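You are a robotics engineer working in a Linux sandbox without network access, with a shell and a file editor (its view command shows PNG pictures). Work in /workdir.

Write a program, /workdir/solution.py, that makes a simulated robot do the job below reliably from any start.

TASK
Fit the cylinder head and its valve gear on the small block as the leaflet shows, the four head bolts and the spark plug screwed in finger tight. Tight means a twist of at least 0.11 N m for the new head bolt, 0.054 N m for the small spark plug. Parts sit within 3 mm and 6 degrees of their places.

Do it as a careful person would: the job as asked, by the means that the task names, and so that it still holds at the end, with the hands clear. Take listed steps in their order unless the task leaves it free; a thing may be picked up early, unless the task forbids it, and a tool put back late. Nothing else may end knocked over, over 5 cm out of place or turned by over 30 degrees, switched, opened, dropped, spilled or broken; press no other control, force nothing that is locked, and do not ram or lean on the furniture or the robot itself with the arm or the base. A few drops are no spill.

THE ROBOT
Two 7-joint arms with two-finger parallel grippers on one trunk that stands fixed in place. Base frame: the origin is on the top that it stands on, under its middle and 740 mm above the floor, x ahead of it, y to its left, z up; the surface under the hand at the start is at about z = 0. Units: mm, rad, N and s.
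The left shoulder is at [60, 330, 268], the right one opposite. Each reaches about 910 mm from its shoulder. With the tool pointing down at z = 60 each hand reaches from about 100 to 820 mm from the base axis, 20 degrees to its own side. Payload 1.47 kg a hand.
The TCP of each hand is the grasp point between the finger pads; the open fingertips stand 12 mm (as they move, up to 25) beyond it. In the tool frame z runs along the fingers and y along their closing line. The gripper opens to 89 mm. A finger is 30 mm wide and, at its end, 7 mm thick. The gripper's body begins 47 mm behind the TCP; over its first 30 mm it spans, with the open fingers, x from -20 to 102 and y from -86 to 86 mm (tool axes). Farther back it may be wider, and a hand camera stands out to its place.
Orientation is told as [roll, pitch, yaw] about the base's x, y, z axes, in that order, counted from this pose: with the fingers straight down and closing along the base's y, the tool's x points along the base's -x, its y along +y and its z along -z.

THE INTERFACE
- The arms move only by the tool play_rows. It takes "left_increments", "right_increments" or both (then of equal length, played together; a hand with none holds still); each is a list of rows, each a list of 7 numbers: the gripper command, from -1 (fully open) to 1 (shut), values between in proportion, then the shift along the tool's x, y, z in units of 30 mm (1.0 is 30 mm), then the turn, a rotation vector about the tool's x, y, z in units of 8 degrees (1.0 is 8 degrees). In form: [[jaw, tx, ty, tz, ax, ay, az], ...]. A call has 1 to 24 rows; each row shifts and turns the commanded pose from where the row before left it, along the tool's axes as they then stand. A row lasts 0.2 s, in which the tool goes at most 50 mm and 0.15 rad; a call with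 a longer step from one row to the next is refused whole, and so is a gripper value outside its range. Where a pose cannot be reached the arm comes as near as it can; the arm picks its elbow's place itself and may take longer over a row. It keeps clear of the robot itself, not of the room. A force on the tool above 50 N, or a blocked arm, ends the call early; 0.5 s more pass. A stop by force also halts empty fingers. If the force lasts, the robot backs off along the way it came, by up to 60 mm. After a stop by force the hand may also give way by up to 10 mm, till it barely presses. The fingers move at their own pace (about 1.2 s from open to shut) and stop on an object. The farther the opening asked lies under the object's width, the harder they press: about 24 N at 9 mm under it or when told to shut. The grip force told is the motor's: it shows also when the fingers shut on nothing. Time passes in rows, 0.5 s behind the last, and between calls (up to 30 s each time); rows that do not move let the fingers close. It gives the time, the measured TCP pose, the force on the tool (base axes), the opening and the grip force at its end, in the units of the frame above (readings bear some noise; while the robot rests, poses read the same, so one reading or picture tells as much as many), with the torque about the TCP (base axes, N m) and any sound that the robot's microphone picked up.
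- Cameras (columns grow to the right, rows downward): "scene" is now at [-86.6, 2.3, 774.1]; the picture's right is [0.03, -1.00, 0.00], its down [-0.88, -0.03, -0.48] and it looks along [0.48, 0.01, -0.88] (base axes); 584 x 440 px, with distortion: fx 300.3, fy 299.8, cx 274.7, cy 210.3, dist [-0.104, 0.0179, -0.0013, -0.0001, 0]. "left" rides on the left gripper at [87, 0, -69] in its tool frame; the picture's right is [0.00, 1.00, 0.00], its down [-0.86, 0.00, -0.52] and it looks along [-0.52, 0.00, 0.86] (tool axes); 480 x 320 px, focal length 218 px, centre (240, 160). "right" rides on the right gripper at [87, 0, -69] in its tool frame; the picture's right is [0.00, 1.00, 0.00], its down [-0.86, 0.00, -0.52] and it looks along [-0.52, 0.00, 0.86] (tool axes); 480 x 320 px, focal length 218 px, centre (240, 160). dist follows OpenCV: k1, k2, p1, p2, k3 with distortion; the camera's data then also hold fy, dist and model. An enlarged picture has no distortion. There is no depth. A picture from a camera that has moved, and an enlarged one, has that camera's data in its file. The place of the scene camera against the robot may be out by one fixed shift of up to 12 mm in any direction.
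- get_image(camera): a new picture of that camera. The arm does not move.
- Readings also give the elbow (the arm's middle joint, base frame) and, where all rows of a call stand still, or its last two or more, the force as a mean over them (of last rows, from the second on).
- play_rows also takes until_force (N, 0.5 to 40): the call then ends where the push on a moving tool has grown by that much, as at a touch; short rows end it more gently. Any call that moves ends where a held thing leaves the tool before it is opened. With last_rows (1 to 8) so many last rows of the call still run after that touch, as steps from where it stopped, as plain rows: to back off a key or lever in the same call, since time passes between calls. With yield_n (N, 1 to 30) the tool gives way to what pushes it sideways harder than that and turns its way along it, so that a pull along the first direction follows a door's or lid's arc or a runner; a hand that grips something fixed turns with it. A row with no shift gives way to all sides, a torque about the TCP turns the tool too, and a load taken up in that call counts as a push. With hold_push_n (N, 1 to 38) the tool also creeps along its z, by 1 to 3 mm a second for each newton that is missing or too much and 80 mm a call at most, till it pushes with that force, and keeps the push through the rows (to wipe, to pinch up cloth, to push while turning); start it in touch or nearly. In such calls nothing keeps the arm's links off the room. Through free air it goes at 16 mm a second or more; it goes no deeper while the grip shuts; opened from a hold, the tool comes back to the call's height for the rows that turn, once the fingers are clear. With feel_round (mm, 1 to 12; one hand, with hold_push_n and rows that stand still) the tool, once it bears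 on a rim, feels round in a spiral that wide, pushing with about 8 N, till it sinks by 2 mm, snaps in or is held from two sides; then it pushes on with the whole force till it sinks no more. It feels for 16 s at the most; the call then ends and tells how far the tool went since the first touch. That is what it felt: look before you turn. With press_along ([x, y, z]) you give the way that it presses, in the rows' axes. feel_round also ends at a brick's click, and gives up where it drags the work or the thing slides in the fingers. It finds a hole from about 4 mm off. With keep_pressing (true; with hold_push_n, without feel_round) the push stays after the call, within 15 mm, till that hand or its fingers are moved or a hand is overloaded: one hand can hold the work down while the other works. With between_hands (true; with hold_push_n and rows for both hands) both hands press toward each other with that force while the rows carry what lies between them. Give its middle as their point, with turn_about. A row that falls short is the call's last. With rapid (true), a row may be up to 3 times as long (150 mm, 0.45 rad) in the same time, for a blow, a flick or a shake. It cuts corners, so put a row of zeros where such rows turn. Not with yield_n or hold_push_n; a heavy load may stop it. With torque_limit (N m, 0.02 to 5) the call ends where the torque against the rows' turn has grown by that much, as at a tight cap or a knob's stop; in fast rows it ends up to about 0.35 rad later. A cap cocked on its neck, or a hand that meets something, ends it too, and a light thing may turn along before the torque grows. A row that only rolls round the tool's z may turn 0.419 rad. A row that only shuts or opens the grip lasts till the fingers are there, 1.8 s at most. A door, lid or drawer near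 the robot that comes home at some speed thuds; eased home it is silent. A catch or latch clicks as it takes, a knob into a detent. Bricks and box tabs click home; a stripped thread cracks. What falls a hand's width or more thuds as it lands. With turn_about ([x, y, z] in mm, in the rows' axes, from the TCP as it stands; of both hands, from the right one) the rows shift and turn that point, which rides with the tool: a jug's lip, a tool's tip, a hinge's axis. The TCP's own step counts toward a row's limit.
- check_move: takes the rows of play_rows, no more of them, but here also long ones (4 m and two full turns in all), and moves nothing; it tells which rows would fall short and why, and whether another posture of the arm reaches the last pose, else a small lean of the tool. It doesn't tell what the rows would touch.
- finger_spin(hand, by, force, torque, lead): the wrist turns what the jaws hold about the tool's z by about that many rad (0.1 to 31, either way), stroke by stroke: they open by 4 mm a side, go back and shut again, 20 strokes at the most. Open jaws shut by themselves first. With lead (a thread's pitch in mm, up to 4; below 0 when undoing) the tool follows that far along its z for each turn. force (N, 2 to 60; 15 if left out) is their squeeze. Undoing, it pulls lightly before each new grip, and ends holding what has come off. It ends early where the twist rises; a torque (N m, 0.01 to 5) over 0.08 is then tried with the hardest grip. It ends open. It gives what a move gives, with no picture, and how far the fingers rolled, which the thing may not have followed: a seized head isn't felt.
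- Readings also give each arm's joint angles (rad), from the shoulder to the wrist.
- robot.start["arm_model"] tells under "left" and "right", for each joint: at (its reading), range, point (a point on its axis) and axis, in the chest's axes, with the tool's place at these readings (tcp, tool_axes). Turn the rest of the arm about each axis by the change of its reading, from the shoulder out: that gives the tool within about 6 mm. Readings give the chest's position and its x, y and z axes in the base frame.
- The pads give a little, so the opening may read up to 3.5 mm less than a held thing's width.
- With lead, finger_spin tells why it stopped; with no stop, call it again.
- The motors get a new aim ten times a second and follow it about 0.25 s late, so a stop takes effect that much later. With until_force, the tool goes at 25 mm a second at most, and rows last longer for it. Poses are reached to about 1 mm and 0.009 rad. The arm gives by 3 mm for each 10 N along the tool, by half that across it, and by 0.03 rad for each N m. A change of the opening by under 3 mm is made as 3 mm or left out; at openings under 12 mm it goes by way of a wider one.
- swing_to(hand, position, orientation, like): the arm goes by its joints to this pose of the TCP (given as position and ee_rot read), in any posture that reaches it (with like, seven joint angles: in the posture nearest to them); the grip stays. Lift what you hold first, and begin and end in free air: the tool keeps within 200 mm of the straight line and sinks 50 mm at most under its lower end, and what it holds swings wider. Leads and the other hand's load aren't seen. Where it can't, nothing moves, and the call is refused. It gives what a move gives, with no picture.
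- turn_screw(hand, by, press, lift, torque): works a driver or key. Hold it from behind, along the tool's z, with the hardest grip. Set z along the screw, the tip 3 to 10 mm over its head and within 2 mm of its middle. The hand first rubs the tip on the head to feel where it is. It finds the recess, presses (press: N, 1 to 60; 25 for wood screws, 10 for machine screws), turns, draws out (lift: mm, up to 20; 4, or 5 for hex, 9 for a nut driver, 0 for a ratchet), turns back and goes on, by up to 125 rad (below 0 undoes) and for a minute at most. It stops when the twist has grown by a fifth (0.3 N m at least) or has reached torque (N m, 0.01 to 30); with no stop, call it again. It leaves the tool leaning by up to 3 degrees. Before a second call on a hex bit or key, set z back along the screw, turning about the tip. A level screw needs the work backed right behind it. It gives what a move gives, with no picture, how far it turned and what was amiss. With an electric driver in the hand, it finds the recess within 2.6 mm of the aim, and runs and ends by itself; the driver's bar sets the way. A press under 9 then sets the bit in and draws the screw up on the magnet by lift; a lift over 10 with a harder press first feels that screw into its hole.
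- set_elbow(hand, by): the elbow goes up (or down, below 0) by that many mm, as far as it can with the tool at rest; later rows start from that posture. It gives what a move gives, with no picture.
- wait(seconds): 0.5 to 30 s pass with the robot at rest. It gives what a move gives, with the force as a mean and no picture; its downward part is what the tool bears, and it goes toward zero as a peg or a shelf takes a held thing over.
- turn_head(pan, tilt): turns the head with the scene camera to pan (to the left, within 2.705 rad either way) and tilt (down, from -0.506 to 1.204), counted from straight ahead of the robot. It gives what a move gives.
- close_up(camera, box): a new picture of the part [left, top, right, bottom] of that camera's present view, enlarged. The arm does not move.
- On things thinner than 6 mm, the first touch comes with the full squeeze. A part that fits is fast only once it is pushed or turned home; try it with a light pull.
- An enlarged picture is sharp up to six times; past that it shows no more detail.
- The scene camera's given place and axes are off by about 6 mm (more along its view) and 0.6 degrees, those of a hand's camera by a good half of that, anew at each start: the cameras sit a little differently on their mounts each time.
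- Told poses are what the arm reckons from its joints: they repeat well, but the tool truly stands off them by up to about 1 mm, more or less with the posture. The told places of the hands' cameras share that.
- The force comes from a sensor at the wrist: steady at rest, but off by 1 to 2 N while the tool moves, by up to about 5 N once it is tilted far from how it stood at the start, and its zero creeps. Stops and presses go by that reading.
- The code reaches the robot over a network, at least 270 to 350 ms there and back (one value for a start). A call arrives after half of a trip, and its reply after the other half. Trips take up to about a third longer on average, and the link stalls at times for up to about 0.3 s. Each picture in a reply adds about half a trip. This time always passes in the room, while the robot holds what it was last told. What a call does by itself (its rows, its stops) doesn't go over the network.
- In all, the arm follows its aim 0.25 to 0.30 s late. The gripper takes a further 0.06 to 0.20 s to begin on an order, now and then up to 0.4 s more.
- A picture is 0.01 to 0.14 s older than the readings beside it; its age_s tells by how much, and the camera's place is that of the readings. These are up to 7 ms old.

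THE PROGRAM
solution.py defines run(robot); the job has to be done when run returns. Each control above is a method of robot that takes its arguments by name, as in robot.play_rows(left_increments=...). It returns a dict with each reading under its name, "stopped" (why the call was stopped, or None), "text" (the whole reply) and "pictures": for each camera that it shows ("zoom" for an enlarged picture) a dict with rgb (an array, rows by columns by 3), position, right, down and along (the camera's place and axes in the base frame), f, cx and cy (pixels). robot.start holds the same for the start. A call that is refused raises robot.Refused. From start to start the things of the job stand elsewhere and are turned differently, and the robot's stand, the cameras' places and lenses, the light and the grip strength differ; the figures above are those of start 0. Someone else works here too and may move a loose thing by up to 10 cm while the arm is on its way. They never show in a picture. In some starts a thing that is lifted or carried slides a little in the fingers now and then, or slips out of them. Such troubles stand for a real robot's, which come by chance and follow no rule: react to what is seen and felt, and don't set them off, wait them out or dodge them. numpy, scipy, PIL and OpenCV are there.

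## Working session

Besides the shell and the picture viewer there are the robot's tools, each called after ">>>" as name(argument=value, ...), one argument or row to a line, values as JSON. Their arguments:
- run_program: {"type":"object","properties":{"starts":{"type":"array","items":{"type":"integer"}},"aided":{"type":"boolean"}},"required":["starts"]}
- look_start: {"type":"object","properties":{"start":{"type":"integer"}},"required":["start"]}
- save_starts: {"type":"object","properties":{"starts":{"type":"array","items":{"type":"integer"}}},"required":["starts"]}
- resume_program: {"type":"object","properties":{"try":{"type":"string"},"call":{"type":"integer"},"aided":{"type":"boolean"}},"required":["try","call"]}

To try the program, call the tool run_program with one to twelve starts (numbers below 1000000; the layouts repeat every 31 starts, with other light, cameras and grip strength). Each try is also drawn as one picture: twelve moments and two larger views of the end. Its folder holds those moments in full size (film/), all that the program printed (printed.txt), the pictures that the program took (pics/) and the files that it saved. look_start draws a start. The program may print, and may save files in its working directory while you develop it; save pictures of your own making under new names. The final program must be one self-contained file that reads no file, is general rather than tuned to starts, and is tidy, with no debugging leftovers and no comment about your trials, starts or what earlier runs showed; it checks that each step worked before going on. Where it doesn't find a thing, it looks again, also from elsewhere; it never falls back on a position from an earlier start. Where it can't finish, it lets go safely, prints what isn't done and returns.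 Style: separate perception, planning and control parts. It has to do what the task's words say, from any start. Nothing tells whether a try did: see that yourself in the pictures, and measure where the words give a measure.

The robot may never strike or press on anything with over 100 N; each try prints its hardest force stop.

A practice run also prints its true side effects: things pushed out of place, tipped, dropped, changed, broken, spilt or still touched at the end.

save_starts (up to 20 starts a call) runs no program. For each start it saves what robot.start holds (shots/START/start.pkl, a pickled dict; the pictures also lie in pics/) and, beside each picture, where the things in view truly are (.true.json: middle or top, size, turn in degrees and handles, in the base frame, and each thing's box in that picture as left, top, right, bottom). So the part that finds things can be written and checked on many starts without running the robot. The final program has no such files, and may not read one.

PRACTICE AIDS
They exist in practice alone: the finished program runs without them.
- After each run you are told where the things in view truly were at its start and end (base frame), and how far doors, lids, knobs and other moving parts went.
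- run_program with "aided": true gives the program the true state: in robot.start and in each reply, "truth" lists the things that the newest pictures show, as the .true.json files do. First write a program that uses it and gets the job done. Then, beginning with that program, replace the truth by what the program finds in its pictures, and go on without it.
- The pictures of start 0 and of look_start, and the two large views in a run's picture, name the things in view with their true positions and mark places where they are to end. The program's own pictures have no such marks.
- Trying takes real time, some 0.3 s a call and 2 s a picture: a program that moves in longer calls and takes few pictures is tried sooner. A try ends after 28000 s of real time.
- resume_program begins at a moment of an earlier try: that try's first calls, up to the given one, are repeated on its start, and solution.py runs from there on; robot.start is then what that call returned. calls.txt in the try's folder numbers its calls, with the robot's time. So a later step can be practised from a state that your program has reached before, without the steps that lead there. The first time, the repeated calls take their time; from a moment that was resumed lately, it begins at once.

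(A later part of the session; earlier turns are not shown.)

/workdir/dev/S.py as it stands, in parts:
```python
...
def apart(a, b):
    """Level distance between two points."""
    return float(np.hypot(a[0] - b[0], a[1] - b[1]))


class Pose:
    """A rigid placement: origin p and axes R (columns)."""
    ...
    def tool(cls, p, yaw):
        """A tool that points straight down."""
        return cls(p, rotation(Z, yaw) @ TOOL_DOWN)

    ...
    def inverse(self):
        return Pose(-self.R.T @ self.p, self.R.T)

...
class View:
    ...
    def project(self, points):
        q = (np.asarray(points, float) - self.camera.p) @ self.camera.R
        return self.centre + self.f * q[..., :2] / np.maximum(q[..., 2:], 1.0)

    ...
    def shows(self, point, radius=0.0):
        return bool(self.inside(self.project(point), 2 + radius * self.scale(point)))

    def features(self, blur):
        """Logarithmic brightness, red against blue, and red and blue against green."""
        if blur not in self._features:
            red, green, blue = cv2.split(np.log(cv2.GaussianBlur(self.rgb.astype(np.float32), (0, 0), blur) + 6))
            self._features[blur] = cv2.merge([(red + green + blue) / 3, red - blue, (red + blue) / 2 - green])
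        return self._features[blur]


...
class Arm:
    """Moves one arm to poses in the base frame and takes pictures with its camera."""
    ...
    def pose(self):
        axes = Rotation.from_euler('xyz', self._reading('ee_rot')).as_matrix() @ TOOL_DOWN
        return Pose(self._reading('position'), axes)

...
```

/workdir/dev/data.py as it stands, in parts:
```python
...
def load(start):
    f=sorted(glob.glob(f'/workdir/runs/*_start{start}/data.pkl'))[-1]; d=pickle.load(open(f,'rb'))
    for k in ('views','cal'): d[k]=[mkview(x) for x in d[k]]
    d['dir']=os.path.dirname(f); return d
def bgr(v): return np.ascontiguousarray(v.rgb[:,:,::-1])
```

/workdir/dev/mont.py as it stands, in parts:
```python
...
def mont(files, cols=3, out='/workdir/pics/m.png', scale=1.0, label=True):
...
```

```bash
cd /workdir; cat src/e_control.py dev/x_collect.py dev/data.py dev/mont.py
```

```text
# ----------------------------------------------------------------------------------------------
# Control
# ----------------------------------------------------------------------------------------------

class Arm:
    """Moves one arm to poses in the base frame and takes pictures with its camera."""

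    ROW_MM, ROW_DEGREES, ROWS_PER_CALL = 30.0, 8.0, 24

    def __init__(self, robot, side, readings):
        self.robot, self.side, self.readings = robot, side, readings
        self.aim = self.pose
        self.jaw = self._jaw_for(self.width)
        self.mount = Pose()

    # Readings

    def _reading(self, name):
        return self.readings[f'{self.side}_{name}']

    @property
    def pose(self):
        axes = Rotation.from_euler('xyz', self._reading('ee_rot')).as_matrix() @ TOOL_DOWN
        return Pose(self._reading('position'), axes)

    @property
    def width(self):
        return self._reading('grip_width')

    @property
    def force(self):
        return np.array(self._reading('force'), float)

    @property
    def twist(self):
        """The wrist's turn from the middle of its range."""
        last_joint = np.degrees(self._reading('joint angles')[6]) * SIDE_SIGN[self.side]
        twist = wrist_twist(self.side, self.pose)
        return twist + 360 * round((last_joint - twist) / 360)

    # Rows

    @staticmethod
    def _jaw_for(width):
        return float(np.clip(1 - 2 * width / FULL_OPENING, -1, 1))

    def _rows(self, goals, step, turn):
        """Rows through the goals, rounded as the robot rounds them, each with the pose it ends at."""
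        rows, at = [], self.aim
        for goal in goals:
            start, spin = at, at.turn_to(goal)
            count = int(np.ceil(max(np.linalg.norm(goal.p - start.p) / step, np.linalg.norm(spin) / turn, 1)))
            for share in np.arange(1, count + 1) / count:
                wanted = Pose(start.p + share * (goal.p - start.p), rotation(spin, share) @ start.R)
                shift = (at.R.T @ (wanted.p - at.p)).round(1)
                angles = (at.R.T @ at.turn_to(wanted)).round(1)
                at = at @ Pose(shift, rotation(angles, 1))
                row = [self.jaw, *(shift / self.ROW_MM), *(angles / self.ROW_DEGREES)]
                rows.append(([float(value) for value in row], at))
        return rows

    def _play(self, rows, **options):
        reply = self.robot.play_rows(**{f'{self.side}_increments': rows}, **options)
        self.readings.update(reply)
        return reply

    def _still(self, count, **options):
        return self._play([[self.jaw] + [0.0] * 6] * count, **options)

    def _anchor(self):
        """Keeps the reckoned aim within the arm's known play of the measured pose."""
        pose = self.pose
        spin = np.clip(pose.turn_to(self.aim), -0.25, 0.25)
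        self.aim = Pose(pose.p + np.clip(self.aim.p - pose.p, -0.5, 0.5), rotation(spin, 1) @ pose.R)

    # Moves

    def can_reach(self, goals):
        for thin in range(1, len(goals) + 1):
            rows = [row for row, _ in self._rows(goals[::-thin][::-1], 600, 120)]
            if len(rows) <= self.ROWS_PER_CALL:
                break
        reply = self.robot.check_move(**{f'{self.side}_increments': rows})
        return 'fall short' not in reply['text']

    def move(self, *goals, step=45.0, turn=8.3, **guard):
        """Goes through the goals. Tells whether it got to the last one."""
        rows = self._rows(goals, step, turn)
        for first in range(0, len(rows), self.ROWS_PER_CALL):
            batch = rows[first:first + self.ROWS_PER_CALL]
            reply = self._play([row for row, _ in batch], **guard)
            if reply['stopped'] or 'out of reach' in reply['text']:
                self.aim = self.pose
                return False
            self.aim = batch[-1][1]
        self._anchor()
        return True

    def settle(self, goal):
        """Goes to a goal nearby in free air and corrects what is left of the error."""
        for _ in range(3):
            if np.abs(goal.p - self.pose.p).max() < 0.55 and np.abs(self.pose.turn_to(goal)).max() < 0.3:
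                break
            self.move(goal)

    def rise(self, by, **options):
        return self.move(self.aim.shifted(by * Z), **options)

    def press(self, force, seconds, **options):
        """Creeps along the tool until it pushes with this force."""
        reply = self._still(int(np.clip(seconds / 0.2, 2, self.ROWS_PER_CALL)), hold_push_n=force, **options)
        self.aim = self.pose
        return reply

    def grip(self, width):
        self.jaw = self._jaw_for(width)
        self._still(1)

    def swing(self, goal):
        """Goes by the joints to a goal, into the plain posture with the elbow up."""
        azimuth = bearing(goal.p - SHOULDER[self.side])
        like = [-SIDE_SIGN[self.side] * np.radians(azimuth), -0.4, 0.0, 1.9, 0.0, 1.6, 0.0]
        self.readings.update(self.robot.swing_to(
            hand=self.side, position=goal.p.tolist(), orientation=[0.0, 0.0, float(np.radians(goal.yaw))],
            like=[float(angle) for angle in like]))
        self.aim = self.pose

    # Pictures

    def picture(self, box, tiles=1):
        """An enlarged view of a box (left, top, width) of the camera's picture, put together from tiles."""
        left, top, width = box
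        wide = 3 * int(np.ceil(width / tiles / 3))
        high = wide * 2 // 3
        left, top = int(np.clip(left, 0, 480 - tiles * wide)), int(np.clip(top, 0, 320 - tiles * high))
        grid = []
        for row in range(tiles):
            corners = [(left + column * wide, top + row * high) for column in range(tiles)]
            replies = [self.robot.close_up(camera=self.side, box=[x, y, x + wide, y + high]) for x, y in corners]
            grid.append([reply['pictures']['zoom'] for reply in replies])
            self.readings.update(replies[-1])
        whole = dict(grid[0][0], rgb=np.vstack([np.hstack([tile['rgb'] for tile in line]) for line in grid]))
        return View(whole, self.side, self.pose, self.mount)

    def picture_of(self, point, radius, tiles=1):
        """An enlarged view of the ball with this radius round a point."""
        q = (self.pose @ HAND_CAMERA @ self.mount).inverse()(point)
        half = float(np.clip(HAND_FOCAL * radius * np.linalg.norm(q) / q[2] ** 2, 27 * tiles, 159 // tiles * tiles))
        column, row = np.array([240, 160]) + HAND_FOCAL * q[:2] / q[2]
        return self.picture((column - 1.5 * half, row - half, 3 * half - 2 * tiles), tiles)

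import pickle
def route(arm, goal, height):
    s=SHOULDER[arm.side]
    def polar(pose,tw): return np.array([bearing(pose.p-s),apart(pose.p,s),tw])
    a=polar(arm.aim,arm.twist); b=polar(goal,wrist_twist(arm.side,goal))
    n=int(np.ceil(max(1,abs(b[0]-a[0])/8,abs(b[0]+b[2]-a[0]-a[2])/8,abs(b[1]-a[1])/44,abs(np.radians(b[0]-a[0]))*max(a[1],b[1])/40)))
    goals=[Pose([*arm.aim.p[:2],height],arm.aim.R)] if height>arm.aim.p[2]+1 else []
    for i in range(1,n+1):
        az,r,tw=a+(b-a)*i/n
        goals.append(Pose.tool(s+r*heading(az)+height*Z,az+tw+180))
    return goals+[goal]
def park_pose(side):
    az=65*SIDE_SIGN[side]; return Pose.tool(SHOULDER[side]+330*heading(az)+400*Z,az+180)
def run(robot):
    st=dict(robot.start); arms={s:Arm(robot,s,st) for s in SIDE_SIGN}; truth={}
    def note():
        for t in st.get('truth',[]): truth[(t['name'],tuple(t['centre']))]=t
    note()
    for s,a in arms.items():
        a.move(Pose([min(a.aim.p[0],380),a.aim.p[1],400],a.aim.R)); a.swing(park_pose(s))
    views=[]
    for s,ys in (('right',(-450,-120)),('left',(540,210))):
        a=arms[s]
        for y,xs in zip(ys,((220,400,580),(580,400,220))):
            for x in xs:
                g=Pose.tool([x,y,370],180); ok=a.move(*route(a,g,370)); ok or print('short',s,x,y)
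                views.append(a.picture((102,6,276),2)); note()
        a.move(*route(a,park_pose(s),400))
    # the plate
    G=np.stack(np.meshgrid(np.arange(0,700,2.),np.arange(-600,700,2.),6.),-1)[:,:,0]; cnt=0
    for v in views:
        px=v.project(G).astype(np.float32); f=cv2.remap(v.features(1.5),px[...,0],px[...,1],cv2.INTER_LINEAR)
        cnt=cnt+((f[...,1]<-0.25)&(f[...,0]>3.2)&v.inside(px))
    m=cv2.morphologyEx((cnt>0).astype(np.uint8),cv2.MORPH_OPEN,np.ones((3,3)))
    n,lab,stats,_=cv2.connectedComponentsWithStats(m); i=1+np.argmax(stats[1:,4])
    c,wh,ang=cv2.minAreaRect(G[lab==i][:,:2].astype(np.float32)); print(np.round(c),np.round(wh)); C=np.array([*c,80.]); cal=[]
    for s,a in arms.items():
        az=bearing(C-SHOULDER[s])
        for tw,h,lean in ((-90,170,17),(-90,300,30),(0,170,32),(0,300,12),(90,300,30),(90,170,17)):
            yaw=az+180+tw; R=Pose.tool([0,0,0],yaw).R
            g=Pose(C+h*Z+R[:,0]*h*np.tan(np.radians(lean))-R@HAND_CAMERA.p,R)
            ok=a.move(*route(a,g,max(g.p[2],a.aim.p[2]))); ok or print('short',s,tw,h)
            cal.append(a.picture_of(C,65)); note()
        cal.append(a.picture_of(C,30)); cal.append(a.picture_of(C,110))
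        a.move(*route(a,park_pose(s),400))
    for v in views+cal: v._features={}
    pickle.dump(dict(views=[dict(v.__dict__,told=v.told.__dict__,camera=None,tool=v.tool.__dict__) for v in views],cal=[dict(v.__dict__,told=v.told.__dict__,camera=None,tool=v.tool.__dict__) for v in cal],truth=list(truth.values()),C=C),open('data.pkl','wb'))
import sys,pickle,glob,os,importlib.util,numpy as np,cv2
sys.path.insert(0,'/workdir/dev')
from mont import mont
def build(tail=None,out='/workdir/dev/S.py'):
    src=''.join(open(f).read() for f in sorted(glob.glob('/workdir/src/*.py')))
    if tail: src+=open(tail).read()
    open(out,'w').write(src)
if __name__=='__main__':
    build(sys.argv[1] if len(sys.argv)>1 else None,'/workdir/solution.py'); sys.exit()
build()
import S
def mkview(d):
    v=S.View.__new__(S.View); v.__dict__.update(d); v._features={}
    v.told=S.Pose(**d['told']); v.tool=S.Pose(**d['tool']); v.camera=v.told if d.get('camera') is None else S.Pose(**d['camera']); return v
def load(start):
    f=sorted(glob.glob(f'/workdir/runs/*_start{start}/data.pkl'))[-1]; d=pickle.load(open(f,'rb'))
    for k in ('views','cal'): d[k]=[mkview(x) for x in d[k]]
    d['dir']=os.path.dirname(f); return d
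def bgr(v): return np.ascontiguousarray(v.rgb[:,:,::-1])
import cv2, numpy as np, sys, glob, os
def mont(files, cols=3, out='/workdir/pics/m.png', scale=1.0, label=True):
    ims=[cv2.imread(f) if isinstance(f,str) else f for f in files]
    h=max(i.shape[0] for i in ims); w=max(i.shape[1] for i in ims)
    rows=(len(ims)+cols-1)//cols
    M=np.zeros((rows*h,cols*w,3),np.uint8)
    for k,i in enumerate(ims):
        if i.ndim==2: i=cv2.cvtColor(i,cv2.COLOR_GRAY2BGR)
        i=i.copy()
        if label: cv2.putText(i,os.path.basename(files[k])[:-4] if isinstance(files[k],str) else str(k),(3,14),0,0.45,(0,255,255),1)
        M[k//cols*h:k//cols*h+i.shape[0],k%cols*w:k%cols*w+i.shape[1]]=i
    if scale!=1: M=cv2.resize(M,None,fx=scale,fy=scale,interpolation=cv2.INTER_AREA if scale<1 else cv2.INTER_CUBIC)
    cv2.imwrite(out,M)
if __name__=='__main__':
    cols=int(sys.argv[1]); sc=float(sys.argv[2]); mont(sys.argv[3:],cols,scale=sc)
```

View /workdir/runs/019_start10/film.png

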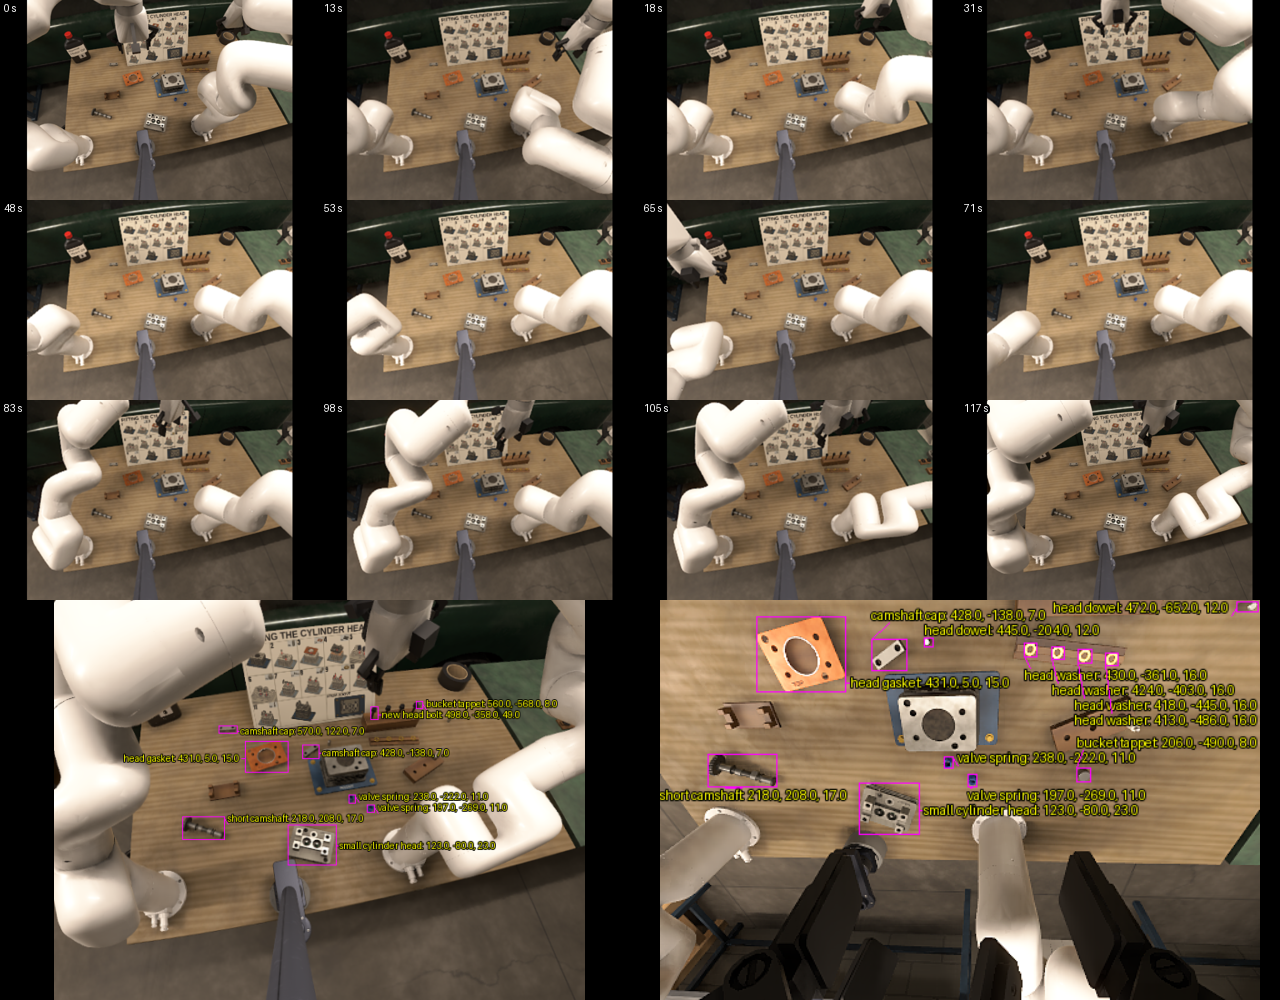

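```bash
cd /workdir; cat runs/019_start10/printed.txt | head -30; head -c 3000 runs/019_start10/calls.txt; ls shots/0 shots/0/pics; python3 - <<'E'
import json,glob
f=glob.glob('/workdir/shots/0/pics/*scene*.true.json')[0]
for t in json.load(open(f)): print(t)
E
```

```text
[ 339. -220.] [196. 114.]
short left -90 170
short left -90 300
short left 0 170
short right -90 170
short right -90 300
short right 0 170
short right 0 300
short right 90 300
short right 90 170
1 0.9 s play_rows
2 4.5 s swing_to
3 5.9 s play_rows
4 9.7 s swing_to
5 12.6 s play_rows
6 12.9 s close_up
7 13.3 s close_up
8 13.8 s close_up
9 14.3 s close_up
10 16.6 s play_rows
11 16.9 s close_up
12 17.5 s close_up
13 18.0 s close_up
14 18.4 s close_up
15 20.9 s play_rows
16 21.2 s close_up
17 21.6 s close_up
18 22.1 s close_up
19 22.6 s close_up
20 25.7 s play_rows
21 26.0 s close_up
22 26.5 s close_up
23 26.9 s close_up
24 27.4 s close_up
25 29.8 s play_rows
26 30.1 s close_up
27 30.6 s close_up
28 31.1 s close_up
29 31.6 s close_up
30 34.0 s play_rows
31 34.3 s close_up
32 34.7 s close_up
33 35.2 s close_up
34 35.7 s close_up
35 40.5 s play_rows
36 43.4 s play_rows
37 43.8 s close_up
38 44.3 s close_up
39 44.7 s close_up
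40 45.2 s close_up
41 47.6 s play_rows
42 47.9 s close_up
43 48.4 s close_up
44 48.9 s close_up
45 49.3 s close_up
46 51.9 s play_rows
47 52.2 s close_up
48 52.6 s close_up
49 53.1 s close_up
50 53.6 s close_up
51 56.7 s play_rows
52 57.1 s close_up
53 57.5 s close_up
54 58.0 s close_up
55 58.5 s close_up
56 60.9 s play_rows
57 61.3 s close_up
58 61.8 s close_up
59 62.2 s close_up
60 62.7 s close_up
61 65.1 s play_rows
62 65.4 s close_up
63 65.9 s close_up
64 66.3 s close_up
65 66.8 s close_up
66 71.3 s play_rows
67 77.3 s play_rows
68 80.2 s play_rows
69 80.6 s close_up
70 81.9 s play_rows
71 82.2 s close_up
72 83.3 s play_rows
73 83.7 s close_up
74 87.4 s play_rows
75 87.7 s close_up
76 91.4 s play_rows
77 91.7 s close_up
78 95.0 s play_rows
79 95.3 s close_up
80 95.8 s close_up
81 96.3 s close_up
82 98.4 s play_rows
83 103.2 s play_rows
84 103.5 s close_up
85 105.3 s play_rows
86 105.7 s close_up
87 107.7 s play_rows
88 108.1 s close_up
89 110.0 s play_rows
90 110.3 s close_up
91 112.6 s play_rows
92 112.9 s close_up
93 114.1 s play_rows
94 114.4 s close_up
95 114.9 s close_up
96 115.5 s close_up
97 116.6 s play_rows
shots/0:
pics
start.pkl

shots/0/pics:
000_left.json
000_left.png
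000_left.true.json
000_right.json
000_right.png
000_right.true.json
000_scene.json
000_scene.png
000_scene.true.json
time_s
things
```

```bash
cd /workdir; ls runs/019_start10/film runs/019_start10; python3 - <<'E'
import sys; sys.path.insert(0,'dev')
from data import *
d=load(10)
for v in d['cal']: print(v.side,v.tool.p.round(),round(v.tool.yaw),round(v.tool.tilt))
import json,glob
f=glob.glob('/workdir/shots/0/pics/*scene*.true.json')[0]
for t in json.load(open(f))['things']: print(t)
import glob
fs=sorted(glob.glob('runs/019_start10/film/*'))
mont(fs[7:11],2)
E
```

```text
runs/019_start10:
calls.txt
data.pkl
film
film.png
pics
printed.txt
solution.py

runs/019_start10/film:
00_0s.png
01_13s.png
02_18s.png
03_31s.png
04_48s.png
05_53s.png
06_65s.png
07_71s.png
08_83s.png
09_98s.png
10_105s.png
11_117s.png
left [ 411. -160.  399.] 36 0
left [ 392. -175.  398.] 35 0
left [ 390. -177.  397.] 40 0
left [ 328. -200.  311.] 117 0
left [ 416. -182.  311.] -153 0
left [ 308. -237.  182.] -153 0
left [ 308. -237.  182.] -153 0
left [ 308. -237.  182.] -153 0
right [ 375. -321.  407.] 112 5
right [ 380. -321.  408.] 111 4
right [ 386. -312.  409.] 131 4
right [ 380. -298.  423.] 147 7
right [ 382. -273.  435.] 179 6
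right [ 382. -273.  435.] 179 6
right [ 382. -273.  435.] 179 6
right [ 382. -273.  435.] 179 6
{'name': 'head dowel', 'centre': [208.0, -68.0, 12.0], 'size': [10.0, 10.0, 24.0], 'yaw': 165.0, 'tilt': 0, 'foot_top_z': [0.0, 24.0]}
{'name': 'head gasket', 'centre': [379.0, 169.0, 15.0], 'size': [118.0, 88.0, 2.0], 'yaw': -101.0, 'tilt': 0, 'foot_top_z': [14.0, 16.0], 'box': [202, 177, 248, 209]}
{'name': 'small cylinder head', 'centre': [203.0, 218.0, 23.0], 'size': [118.0, 88.0, 46.0], 'yaw': -145.0, 'tilt': 0, 'foot_top_z': [0.0, 46.0], 'box': [177, 224, 225, 276]}
{'name': 'valve spring', 'centre': [478.0, -379.0, 11.0], 'size': [17.0, 17.0, 22.0], 'yaw': -134.0, 'tilt': 0, 'foot_top_z': [0.0, 22.0], 'box': [400, 167, 408, 175]}
{'name': 'bucket tappet', 'centre': [297.0, -427.0, 8.0], 'size': [22.0, 22.0, 16.0], 'yaw': 126.0, 'tilt': 0, 'foot_top_z': [0.0, 17.0], 'box': [425, 220, 435, 229]}
{'name': 'valve spring', 'centre': [234.0, -126.0, 11.0], 'size': [17.0, 17.0, 22.0], 'yaw': -9.0, 'tilt': 0, 'foot_top_z': [0.0, 22.0], 'box': [323, 238, 330, 246]}
{'name': 'bucket tappet', 'centre': [353.0, -342.0, 8.0], 'size': [22.0, 22.0, 16.0], 'yaw': -39.0, 'tilt': 0, 'foot_top_z': [0.0, 17.0], 'box': [394, 202, 403, 211]}
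{'name': 'short camshaft', 'centre': [312.0, 454.0, 17.0], 'size': [110.0, 46.0, 46.0], 'yaw': 2.0, 'tilt': 10, 'foot_top_z': [-15.0, 49.0], 'box': [114, 194, 136, 230]}
{'name': 'camshaft cap', 'centre': [494.0, 225.0, 7.0], 'size': [18.0, 56.0, 14.0], 'yaw': -9.0, 'tilt': 0, 'foot_top_z': [0.0, 14.0], 'box': [203, 159, 222, 168]}
{'name': 'camshaft cap', 'centre': [411.0, 307.0, 7.0], 'size': [18.0, 56.0, 14.0], 'yaw': -21.0, 'tilt': 0, 'foot_top_z': [0.0, 14.0], 'box': [173, 179, 192, 191]}
{'name': 'head washer', 'centre': [325.0, -164.0, 16.0], 'size': [18.0, 18.0, 3.0], 'yaw': -69.0, 'tilt': 0, 'foot_top_z': [14.0, 17.0]}
{'name': 'head washer', 'centre': [340.0, -203.0, 16.0], 'size': [18.0, 18.0, 3.0], 'yaw': -69.0, 'tilt': 0, 'foot_top_z': [14.0, 17.0]}
{'name': 'head washer', 'centre': [355.0, -242.0, 16.0], 'size': [18.0, 18.0, 3.0], 'yaw': -69.0, 'tilt': 0, 'foot_top_z': [14.0, 17.0]}
{'name': 'head washer', 'centre': [369.0, -281.0, 16.0], 'size': [18.0, 18.0, 3.0], 'yaw': -69.0, 'tilt': 0, 'foot_top_z': [14.0, 17.0]}
{'name': 'new head bolt', 'centre': [488.0, -184.0, 49.0], 'size': [18.0, 18.0, 85.0], 'yaw': -86.0, 'tilt': 0, 'foot_top_z': [6.0, 91.0], 'box': [342, 149, 350, 162]}
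{'name': 'new head bolt', 'centre': [491.0, -232.0, 49.0], 'size': [18.0, 18.0, 85.0], 'yaw': -69.0, 'tilt': 0, 'foot_top_z': [6.0, 91.0], 'box': [358, 148, 366, 162]}
```

View /workdir/pics/m.png

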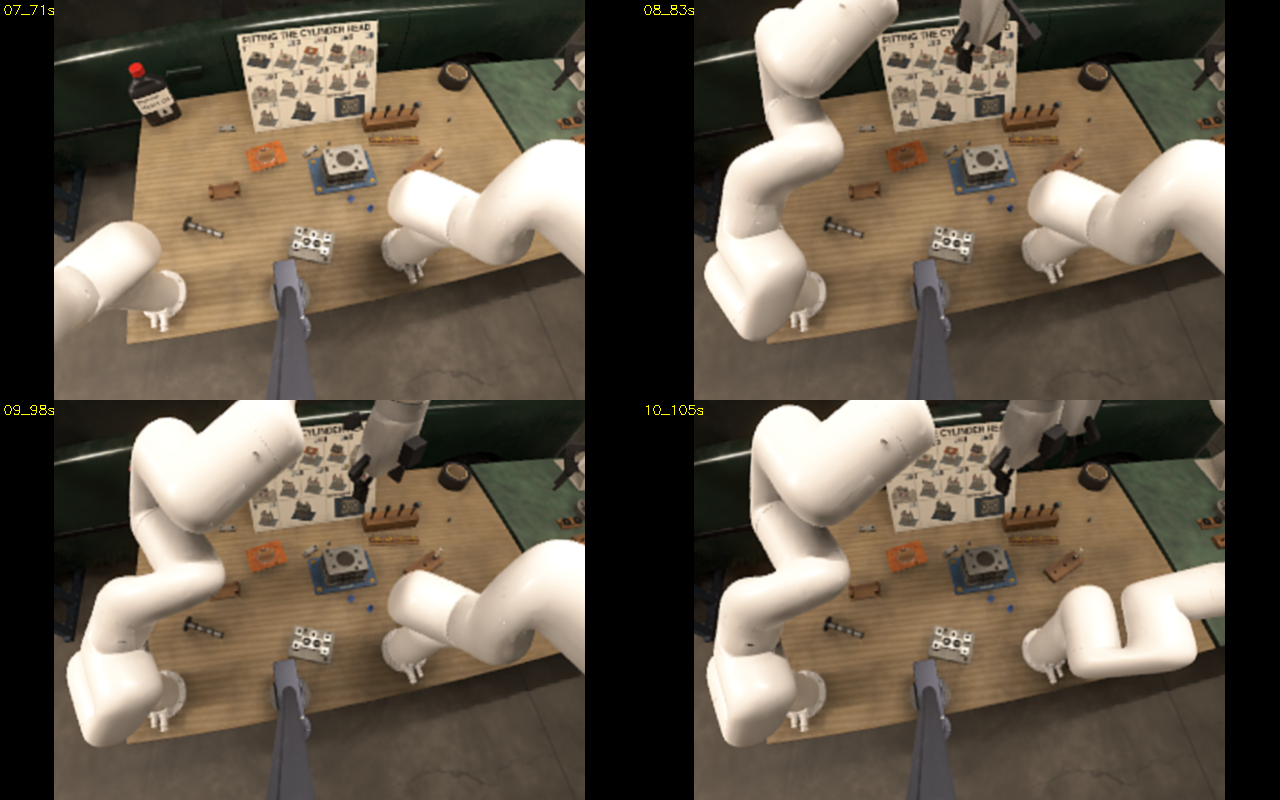

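```bash
cd /workdir; python3 - <<'E'
import sys; sys.path.insert(0,'dev')
from data import *
d=load(3)
mont([bgr(v) for v in d['views']],3,scale=0.55)
E
```

```text
(no output)
```

View /workdir/pics/m.png

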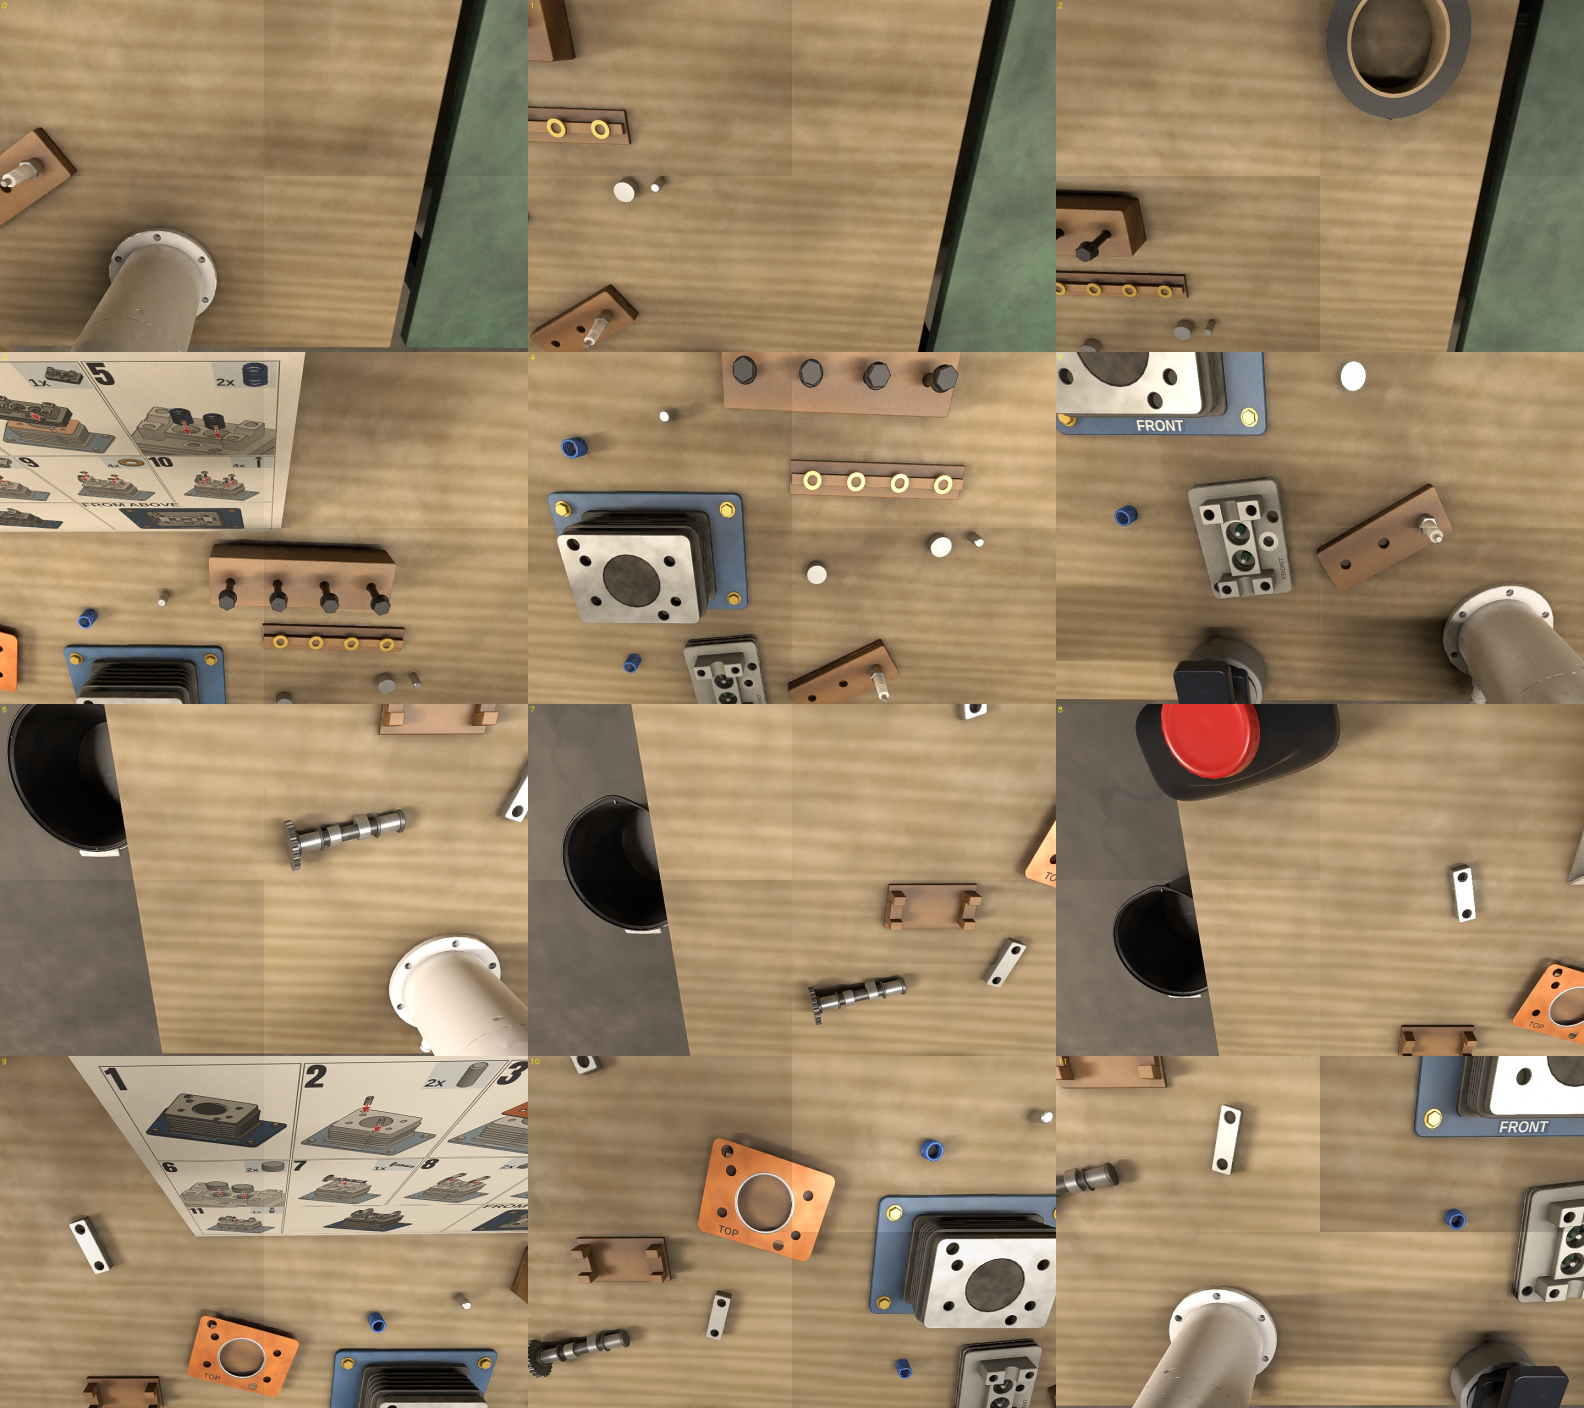

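```bash
cd /workdir; cat > dev/t4.py <<'E'
import sys; sys.path.insert(0,'/workdir/dev')
from data import *
ims=[]
for s in range(12):
    d=load(s); out=[]
    for side in ('right','left'):
        F=np.concatenate([v.features(1.5)[::4,::4].reshape(-1,3) for v in d['views'] if v.side==side])
        ok=F[:,0]>3.8; m=np.median(F[ok],0)
        for r in (.2,.1,.08): m=np.median(F[ok&(np.hypot(*(F[:,1:]-m[1:]).T)<r)],0)
        near=F[ok&(np.hypot(*(F[:,1:]-m[1:]).T)<.15)]
        out.append(f'{m.round(2)} sd {(1.48*np.median(abs(near-m),0)).round(3)}')
        if side=='right': mr=m
    print(s,*out)
    if s in (0,1,4,7,9,10):
        v=d['views'][4]; f=v.features(1.5)-mr
        ims+= [bgr(v),np.clip(128+f[...,1]*400,0,255).astype(np.uint8),np.clip(128+f[...,2]*1000,0,255).astype(np.uint8)]
mont(ims,3,scale=0.42)
E
python3 dev/t4.py
```

```text
0 [ 4.83  0.27 -0.04] sd [0.123 0.032 0.008] [ 4.97  0.32 -0.03] sd [0.111 0.031 0.009]
1 [ 4.98  0.35 -0.07] sd [0.135 0.036 0.011] [ 5.1   0.37 -0.06] sd [0.112 0.034 0.01 ]
2 [ 4.9   0.54 -0.07] sd [0.138 0.034 0.009] [ 5.02  0.44 -0.08] sd [0.119 0.032 0.009]
3 [ 4.91  0.47 -0.06] sd [0.132 0.034 0.009] [ 5.01  0.42 -0.06] sd [0.118 0.033 0.009]
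4 [ 4.76  0.45 -0.05] sd [0.143 0.032 0.009] [ 4.88  0.41 -0.06] sd [0.137 0.03  0.008]
5 [ 4.88  0.52 -0.05] sd [0.13  0.033 0.008] [ 4.81  0.4  -0.06] sd [0.146 0.03  0.008]
6 [ 4.9   0.35 -0.04] sd [0.119 0.033 0.008] [ 4.88  0.31 -0.04] sd [0.159 0.03  0.008]
7 [ 4.85  0.45 -0.06] sd [0.125 0.032 0.008] [ 4.89  0.43 -0.05] sd [0.133 0.031 0.009]
8 [ 4.79  0.38 -0.03] sd [0.134 0.031 0.008] [ 4.87  0.46 -0.03] sd [0.102 0.032 0.008]
9 [ 4.9   0.5  -0.04] sd [0.128 0.033 0.008] [ 4.84  0.46 -0.05] sd [0.172 0.03  0.008]
10 [ 4.89  0.46 -0.06] sd [0.137 0.032 0.009] [ 5.05  0.48 -0.06] sd [0.103 0.032 0.009]
11 [ 4.88  0.44 -0.04] sd [0.132 0.032 0.01 ] [ 5.04  0.45 -0.04] sd [0.113 0.032 0.009]
```

View /workdir/pics/m.png

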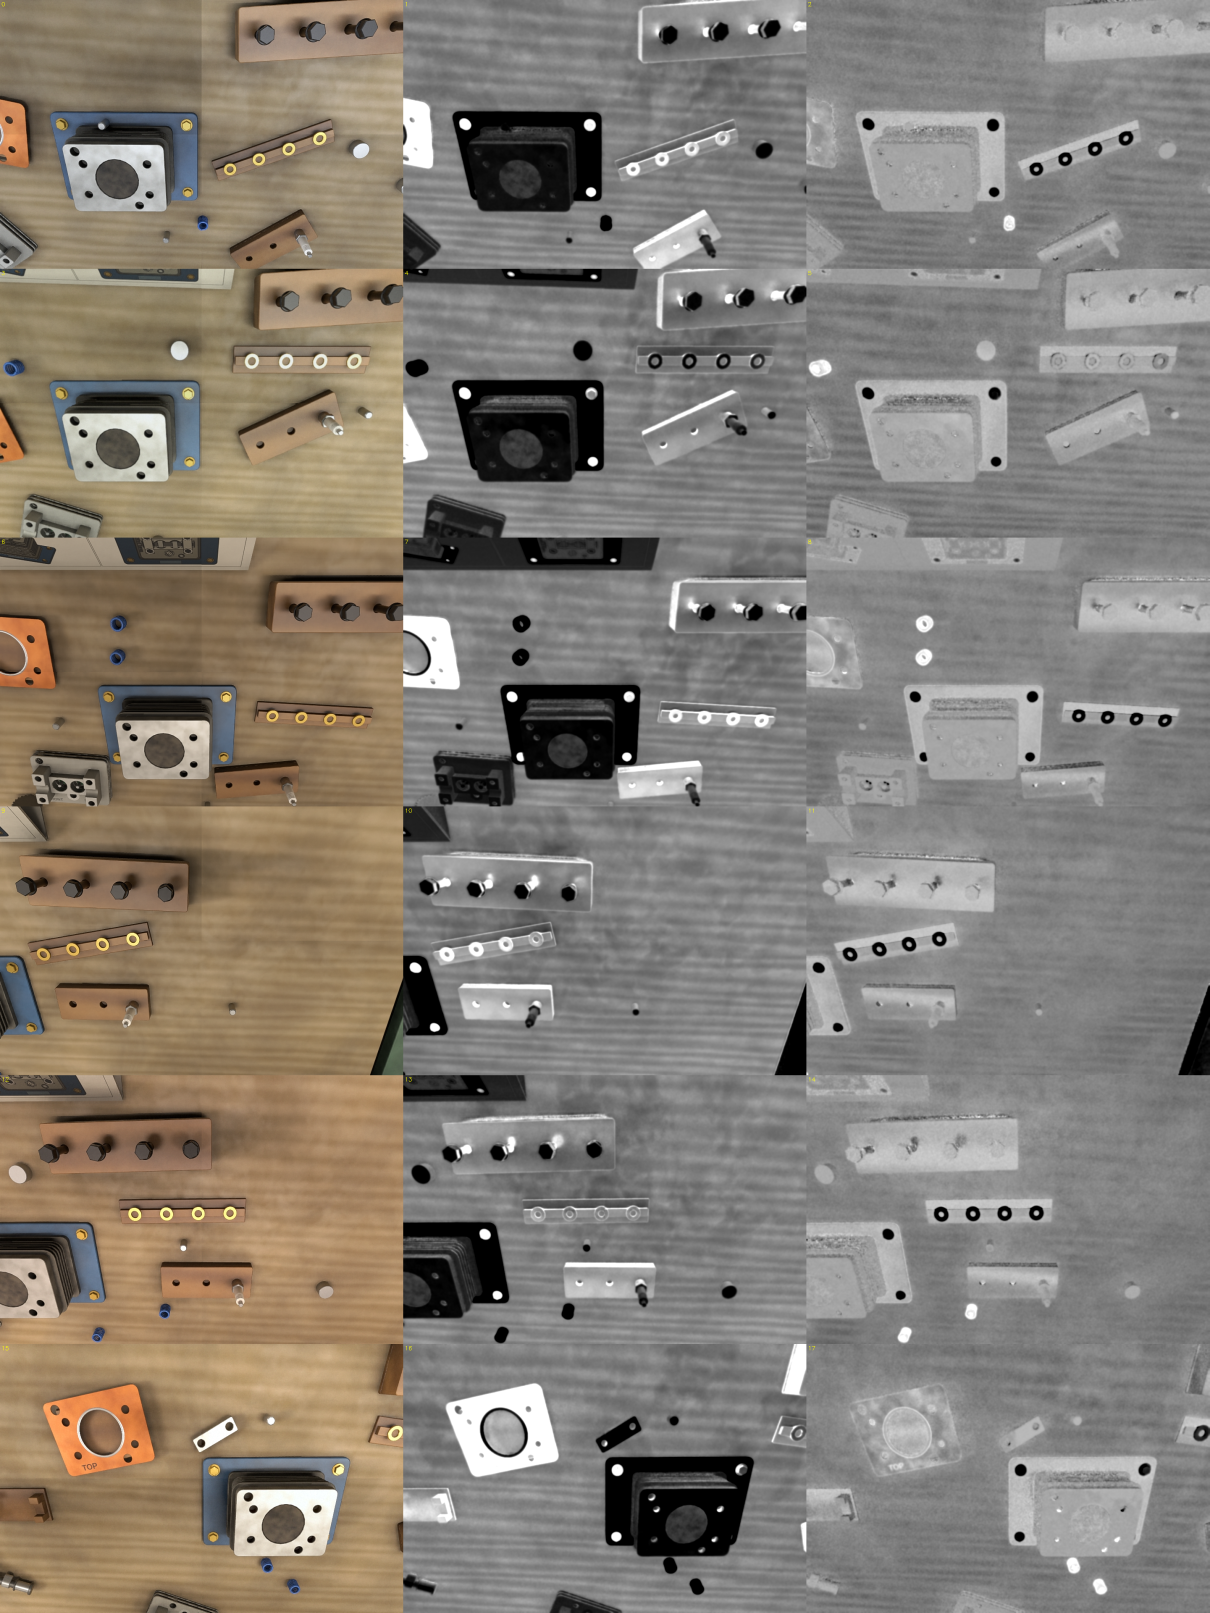

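```bash
cd /workdir; python3 - <<'E'
import sys; sys.path.insert(0,'dev')
from data import *
for s in (0,1,2,5,9,14,20):
    st=pickle.load(open(f'shots/{s}/start.pkl','rb'))
    for side in ('left',):
        p=st['pictures'][side]; a=S.Arm(None,side,st)
        c=a.pose.inverse()@S.Pose(p['position'],np.transpose([p[k] for k in ('right','down','along')]))
        print(s,side,p['f'],p['cx'],p['cy'],p.get('dist'),c.p.round(1),c.R[:,2].round(3),p['rgb'].shape)
print([j['range'] for j in st['arm_model']['left']['joints']] if 'joints' in st['arm_model']['left'] else st['arm_model']['left'])
ims=[]
for s in (0,3,7,9):
    d=load(s)
    if s==0: print(sorted({t['name'] for t in d['truth']}))
    for name in ('plug','bolt'):
      ts=[t for t in d['truth'] if name in t['name'] and 'rack' not in t['name']]
      if not ts: continue
      t=ts[0]; c=np.array(t['centre']); 
      vs=sorted([v for v in d['views'] if v.shows(c,45)],key=lambda v:-S.apart(v.camera.p,c))
      for v in vs[:2]:
        x,y=v.project(c).astype(int); ims.append(cv2.resize(cv2.getRectSubPix(bgr(v),(110,110),(int(x),int(y))),None,fx=2.6,fy=2.6,interpolation=cv2.INTER_CUBIC))
for t in {t['name']:t for s in range(12) for t in load(s)['truth'] if any(k in t['name'] for k in ('rack','rest','cradle','plug','leaf','oil','tape'))}.values(): print(t)
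mont(ims,5)
E
```

```text
0 left 218.1 240.0 160.0 None [ 87.1  -0.5 -69.3] [-0.517 -0.001  0.856] (320, 480, 3)
1 left 218.1 240.0 160.0 None [ 86.6  -0.5 -69.3] [-0.516  0.     0.857] (320, 480, 3)
2 left 218.1 240.0 160.0 None [ 86.7   0.1 -69.1] [-0.518  0.     0.855] (320, 480, 3)
5 left 218.1 240.0 160.0 None [ 86.3  -0.2 -69.2] [-0.517 -0.002  0.856] (320, 480, 3)
9 left 218.1 240.0 160.0 None [ 86.3   0.4 -69.2] [-0.517  0.001  0.856] (320, 480, 3)
14 left 218.1 240.0 160.0 None [ 86.2  -0.2 -69.1] [-0.518  0.001  0.855] (320, 480, 3)
20 left 218.1 240.0 160.0 None [ 86.9   0.3 -69.3] [-0.516  0.001  0.857] (320, 480, 3)
{'at': [0.56863, -0.15952, 0.12881, 2.00259, 0.02112, 1.29591, -2.45097], 'range': [[-3.05433, 3.05433], [-2.02458, 2.05949], [-3.05433, 3.05433], [-0.05236, 3.15905], [-3.05433, 3.05433], [-1.65806, 3.10669], [-3.05433, 3.05433]], 'point': [[60.0, 330.0, 0.0], [60.0, 330.0, 0.0], [20.8, 355.1, 289.3], [60.5, 321.7, 297.6], [329.9, 97.2, 279.7], [329.9, 97.2, 279.7], [388.6, 48.8, 182.8]], 'axis': [[0.0, 0.0, -1.0], [0.5385, 0.8427, 0.0], [0.1339, -0.0856, -0.9873], [0.6408, 0.7674, 0.0204], [-0.7426, 0.6129, 0.2701], [0.6366, 0.7712, 0.0001], [-0.0011, 0.0008, 1.0]], 'slides': [False, False, False, False, False, False, False], 'tcp': [388.8, 48.6, 33.0], 'tool_axes': [[-1.0, -0.0006, -0.0011], [-0.0006, 1.0, -0.0008], [0.0011, -0.0008, -1.0]]}
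['bucket tappet', 'camshaft cap', 'head dowel', 'head gasket', 'head washer', 'new head bolt', 'short camshaft', 'small cylinder head', 'valve spring']
{'name': 'small spark plug', 'centre': [278.0, -21.0, 43.0], 'size': [16.0, 18.0, 74.0], 'yaw': -91.0, 'tilt': 0, 'foot_top_z': [6.0, 80.0]}
{'name': 'gasket rest', 'centre': [409.0, 406.0, 7.0], 'size': [96.0, 72.0, 14.0], 'yaw': -94.0, 'tilt': 0, 'foot_top_z': [0.0, 14.0]}
{'name': 'camshaft cradle', 'centre': [271.0, 580.0, 14.0], 'size': [92.0, 48.0, 27.0], 'yaw': -89.0, 'tilt': 0, 'foot_top_z': [0.0, 27.0]}
{'name': 'duct tape', 'centre': [615.0, -310.0, 24.0], 'size': [115.0, 115.0, 48.0], 'yaw': -90.0, 'tilt': 0, 'foot_top_z': [0.0, 48.0]}
{'name': 'bolt rack', 'centre': [444.0, -13.0, 21.0], 'size': [188.0, 52.0, 42.0], 'yaw': -93.0, 'tilt': 0, 'foot_top_z': [0.0, 42.0]}
{'name': 'dowel rack', 'centre': [279.0, 24.0, 9.0], 'size': [134.0, 52.0, 18.0], 'yaw': -91.0, 'tilt': 0, 'foot_top_z': [0.0, 18.0]}
{'name': 'engine leaflet', 'centre': [584.0, 270.0, 133.0], 'size': [420.0, 193.0, 265.0], 'yaw': -90.0, 'tilt': 0, 'foot_top_z': [0.0, 265.0]}
```

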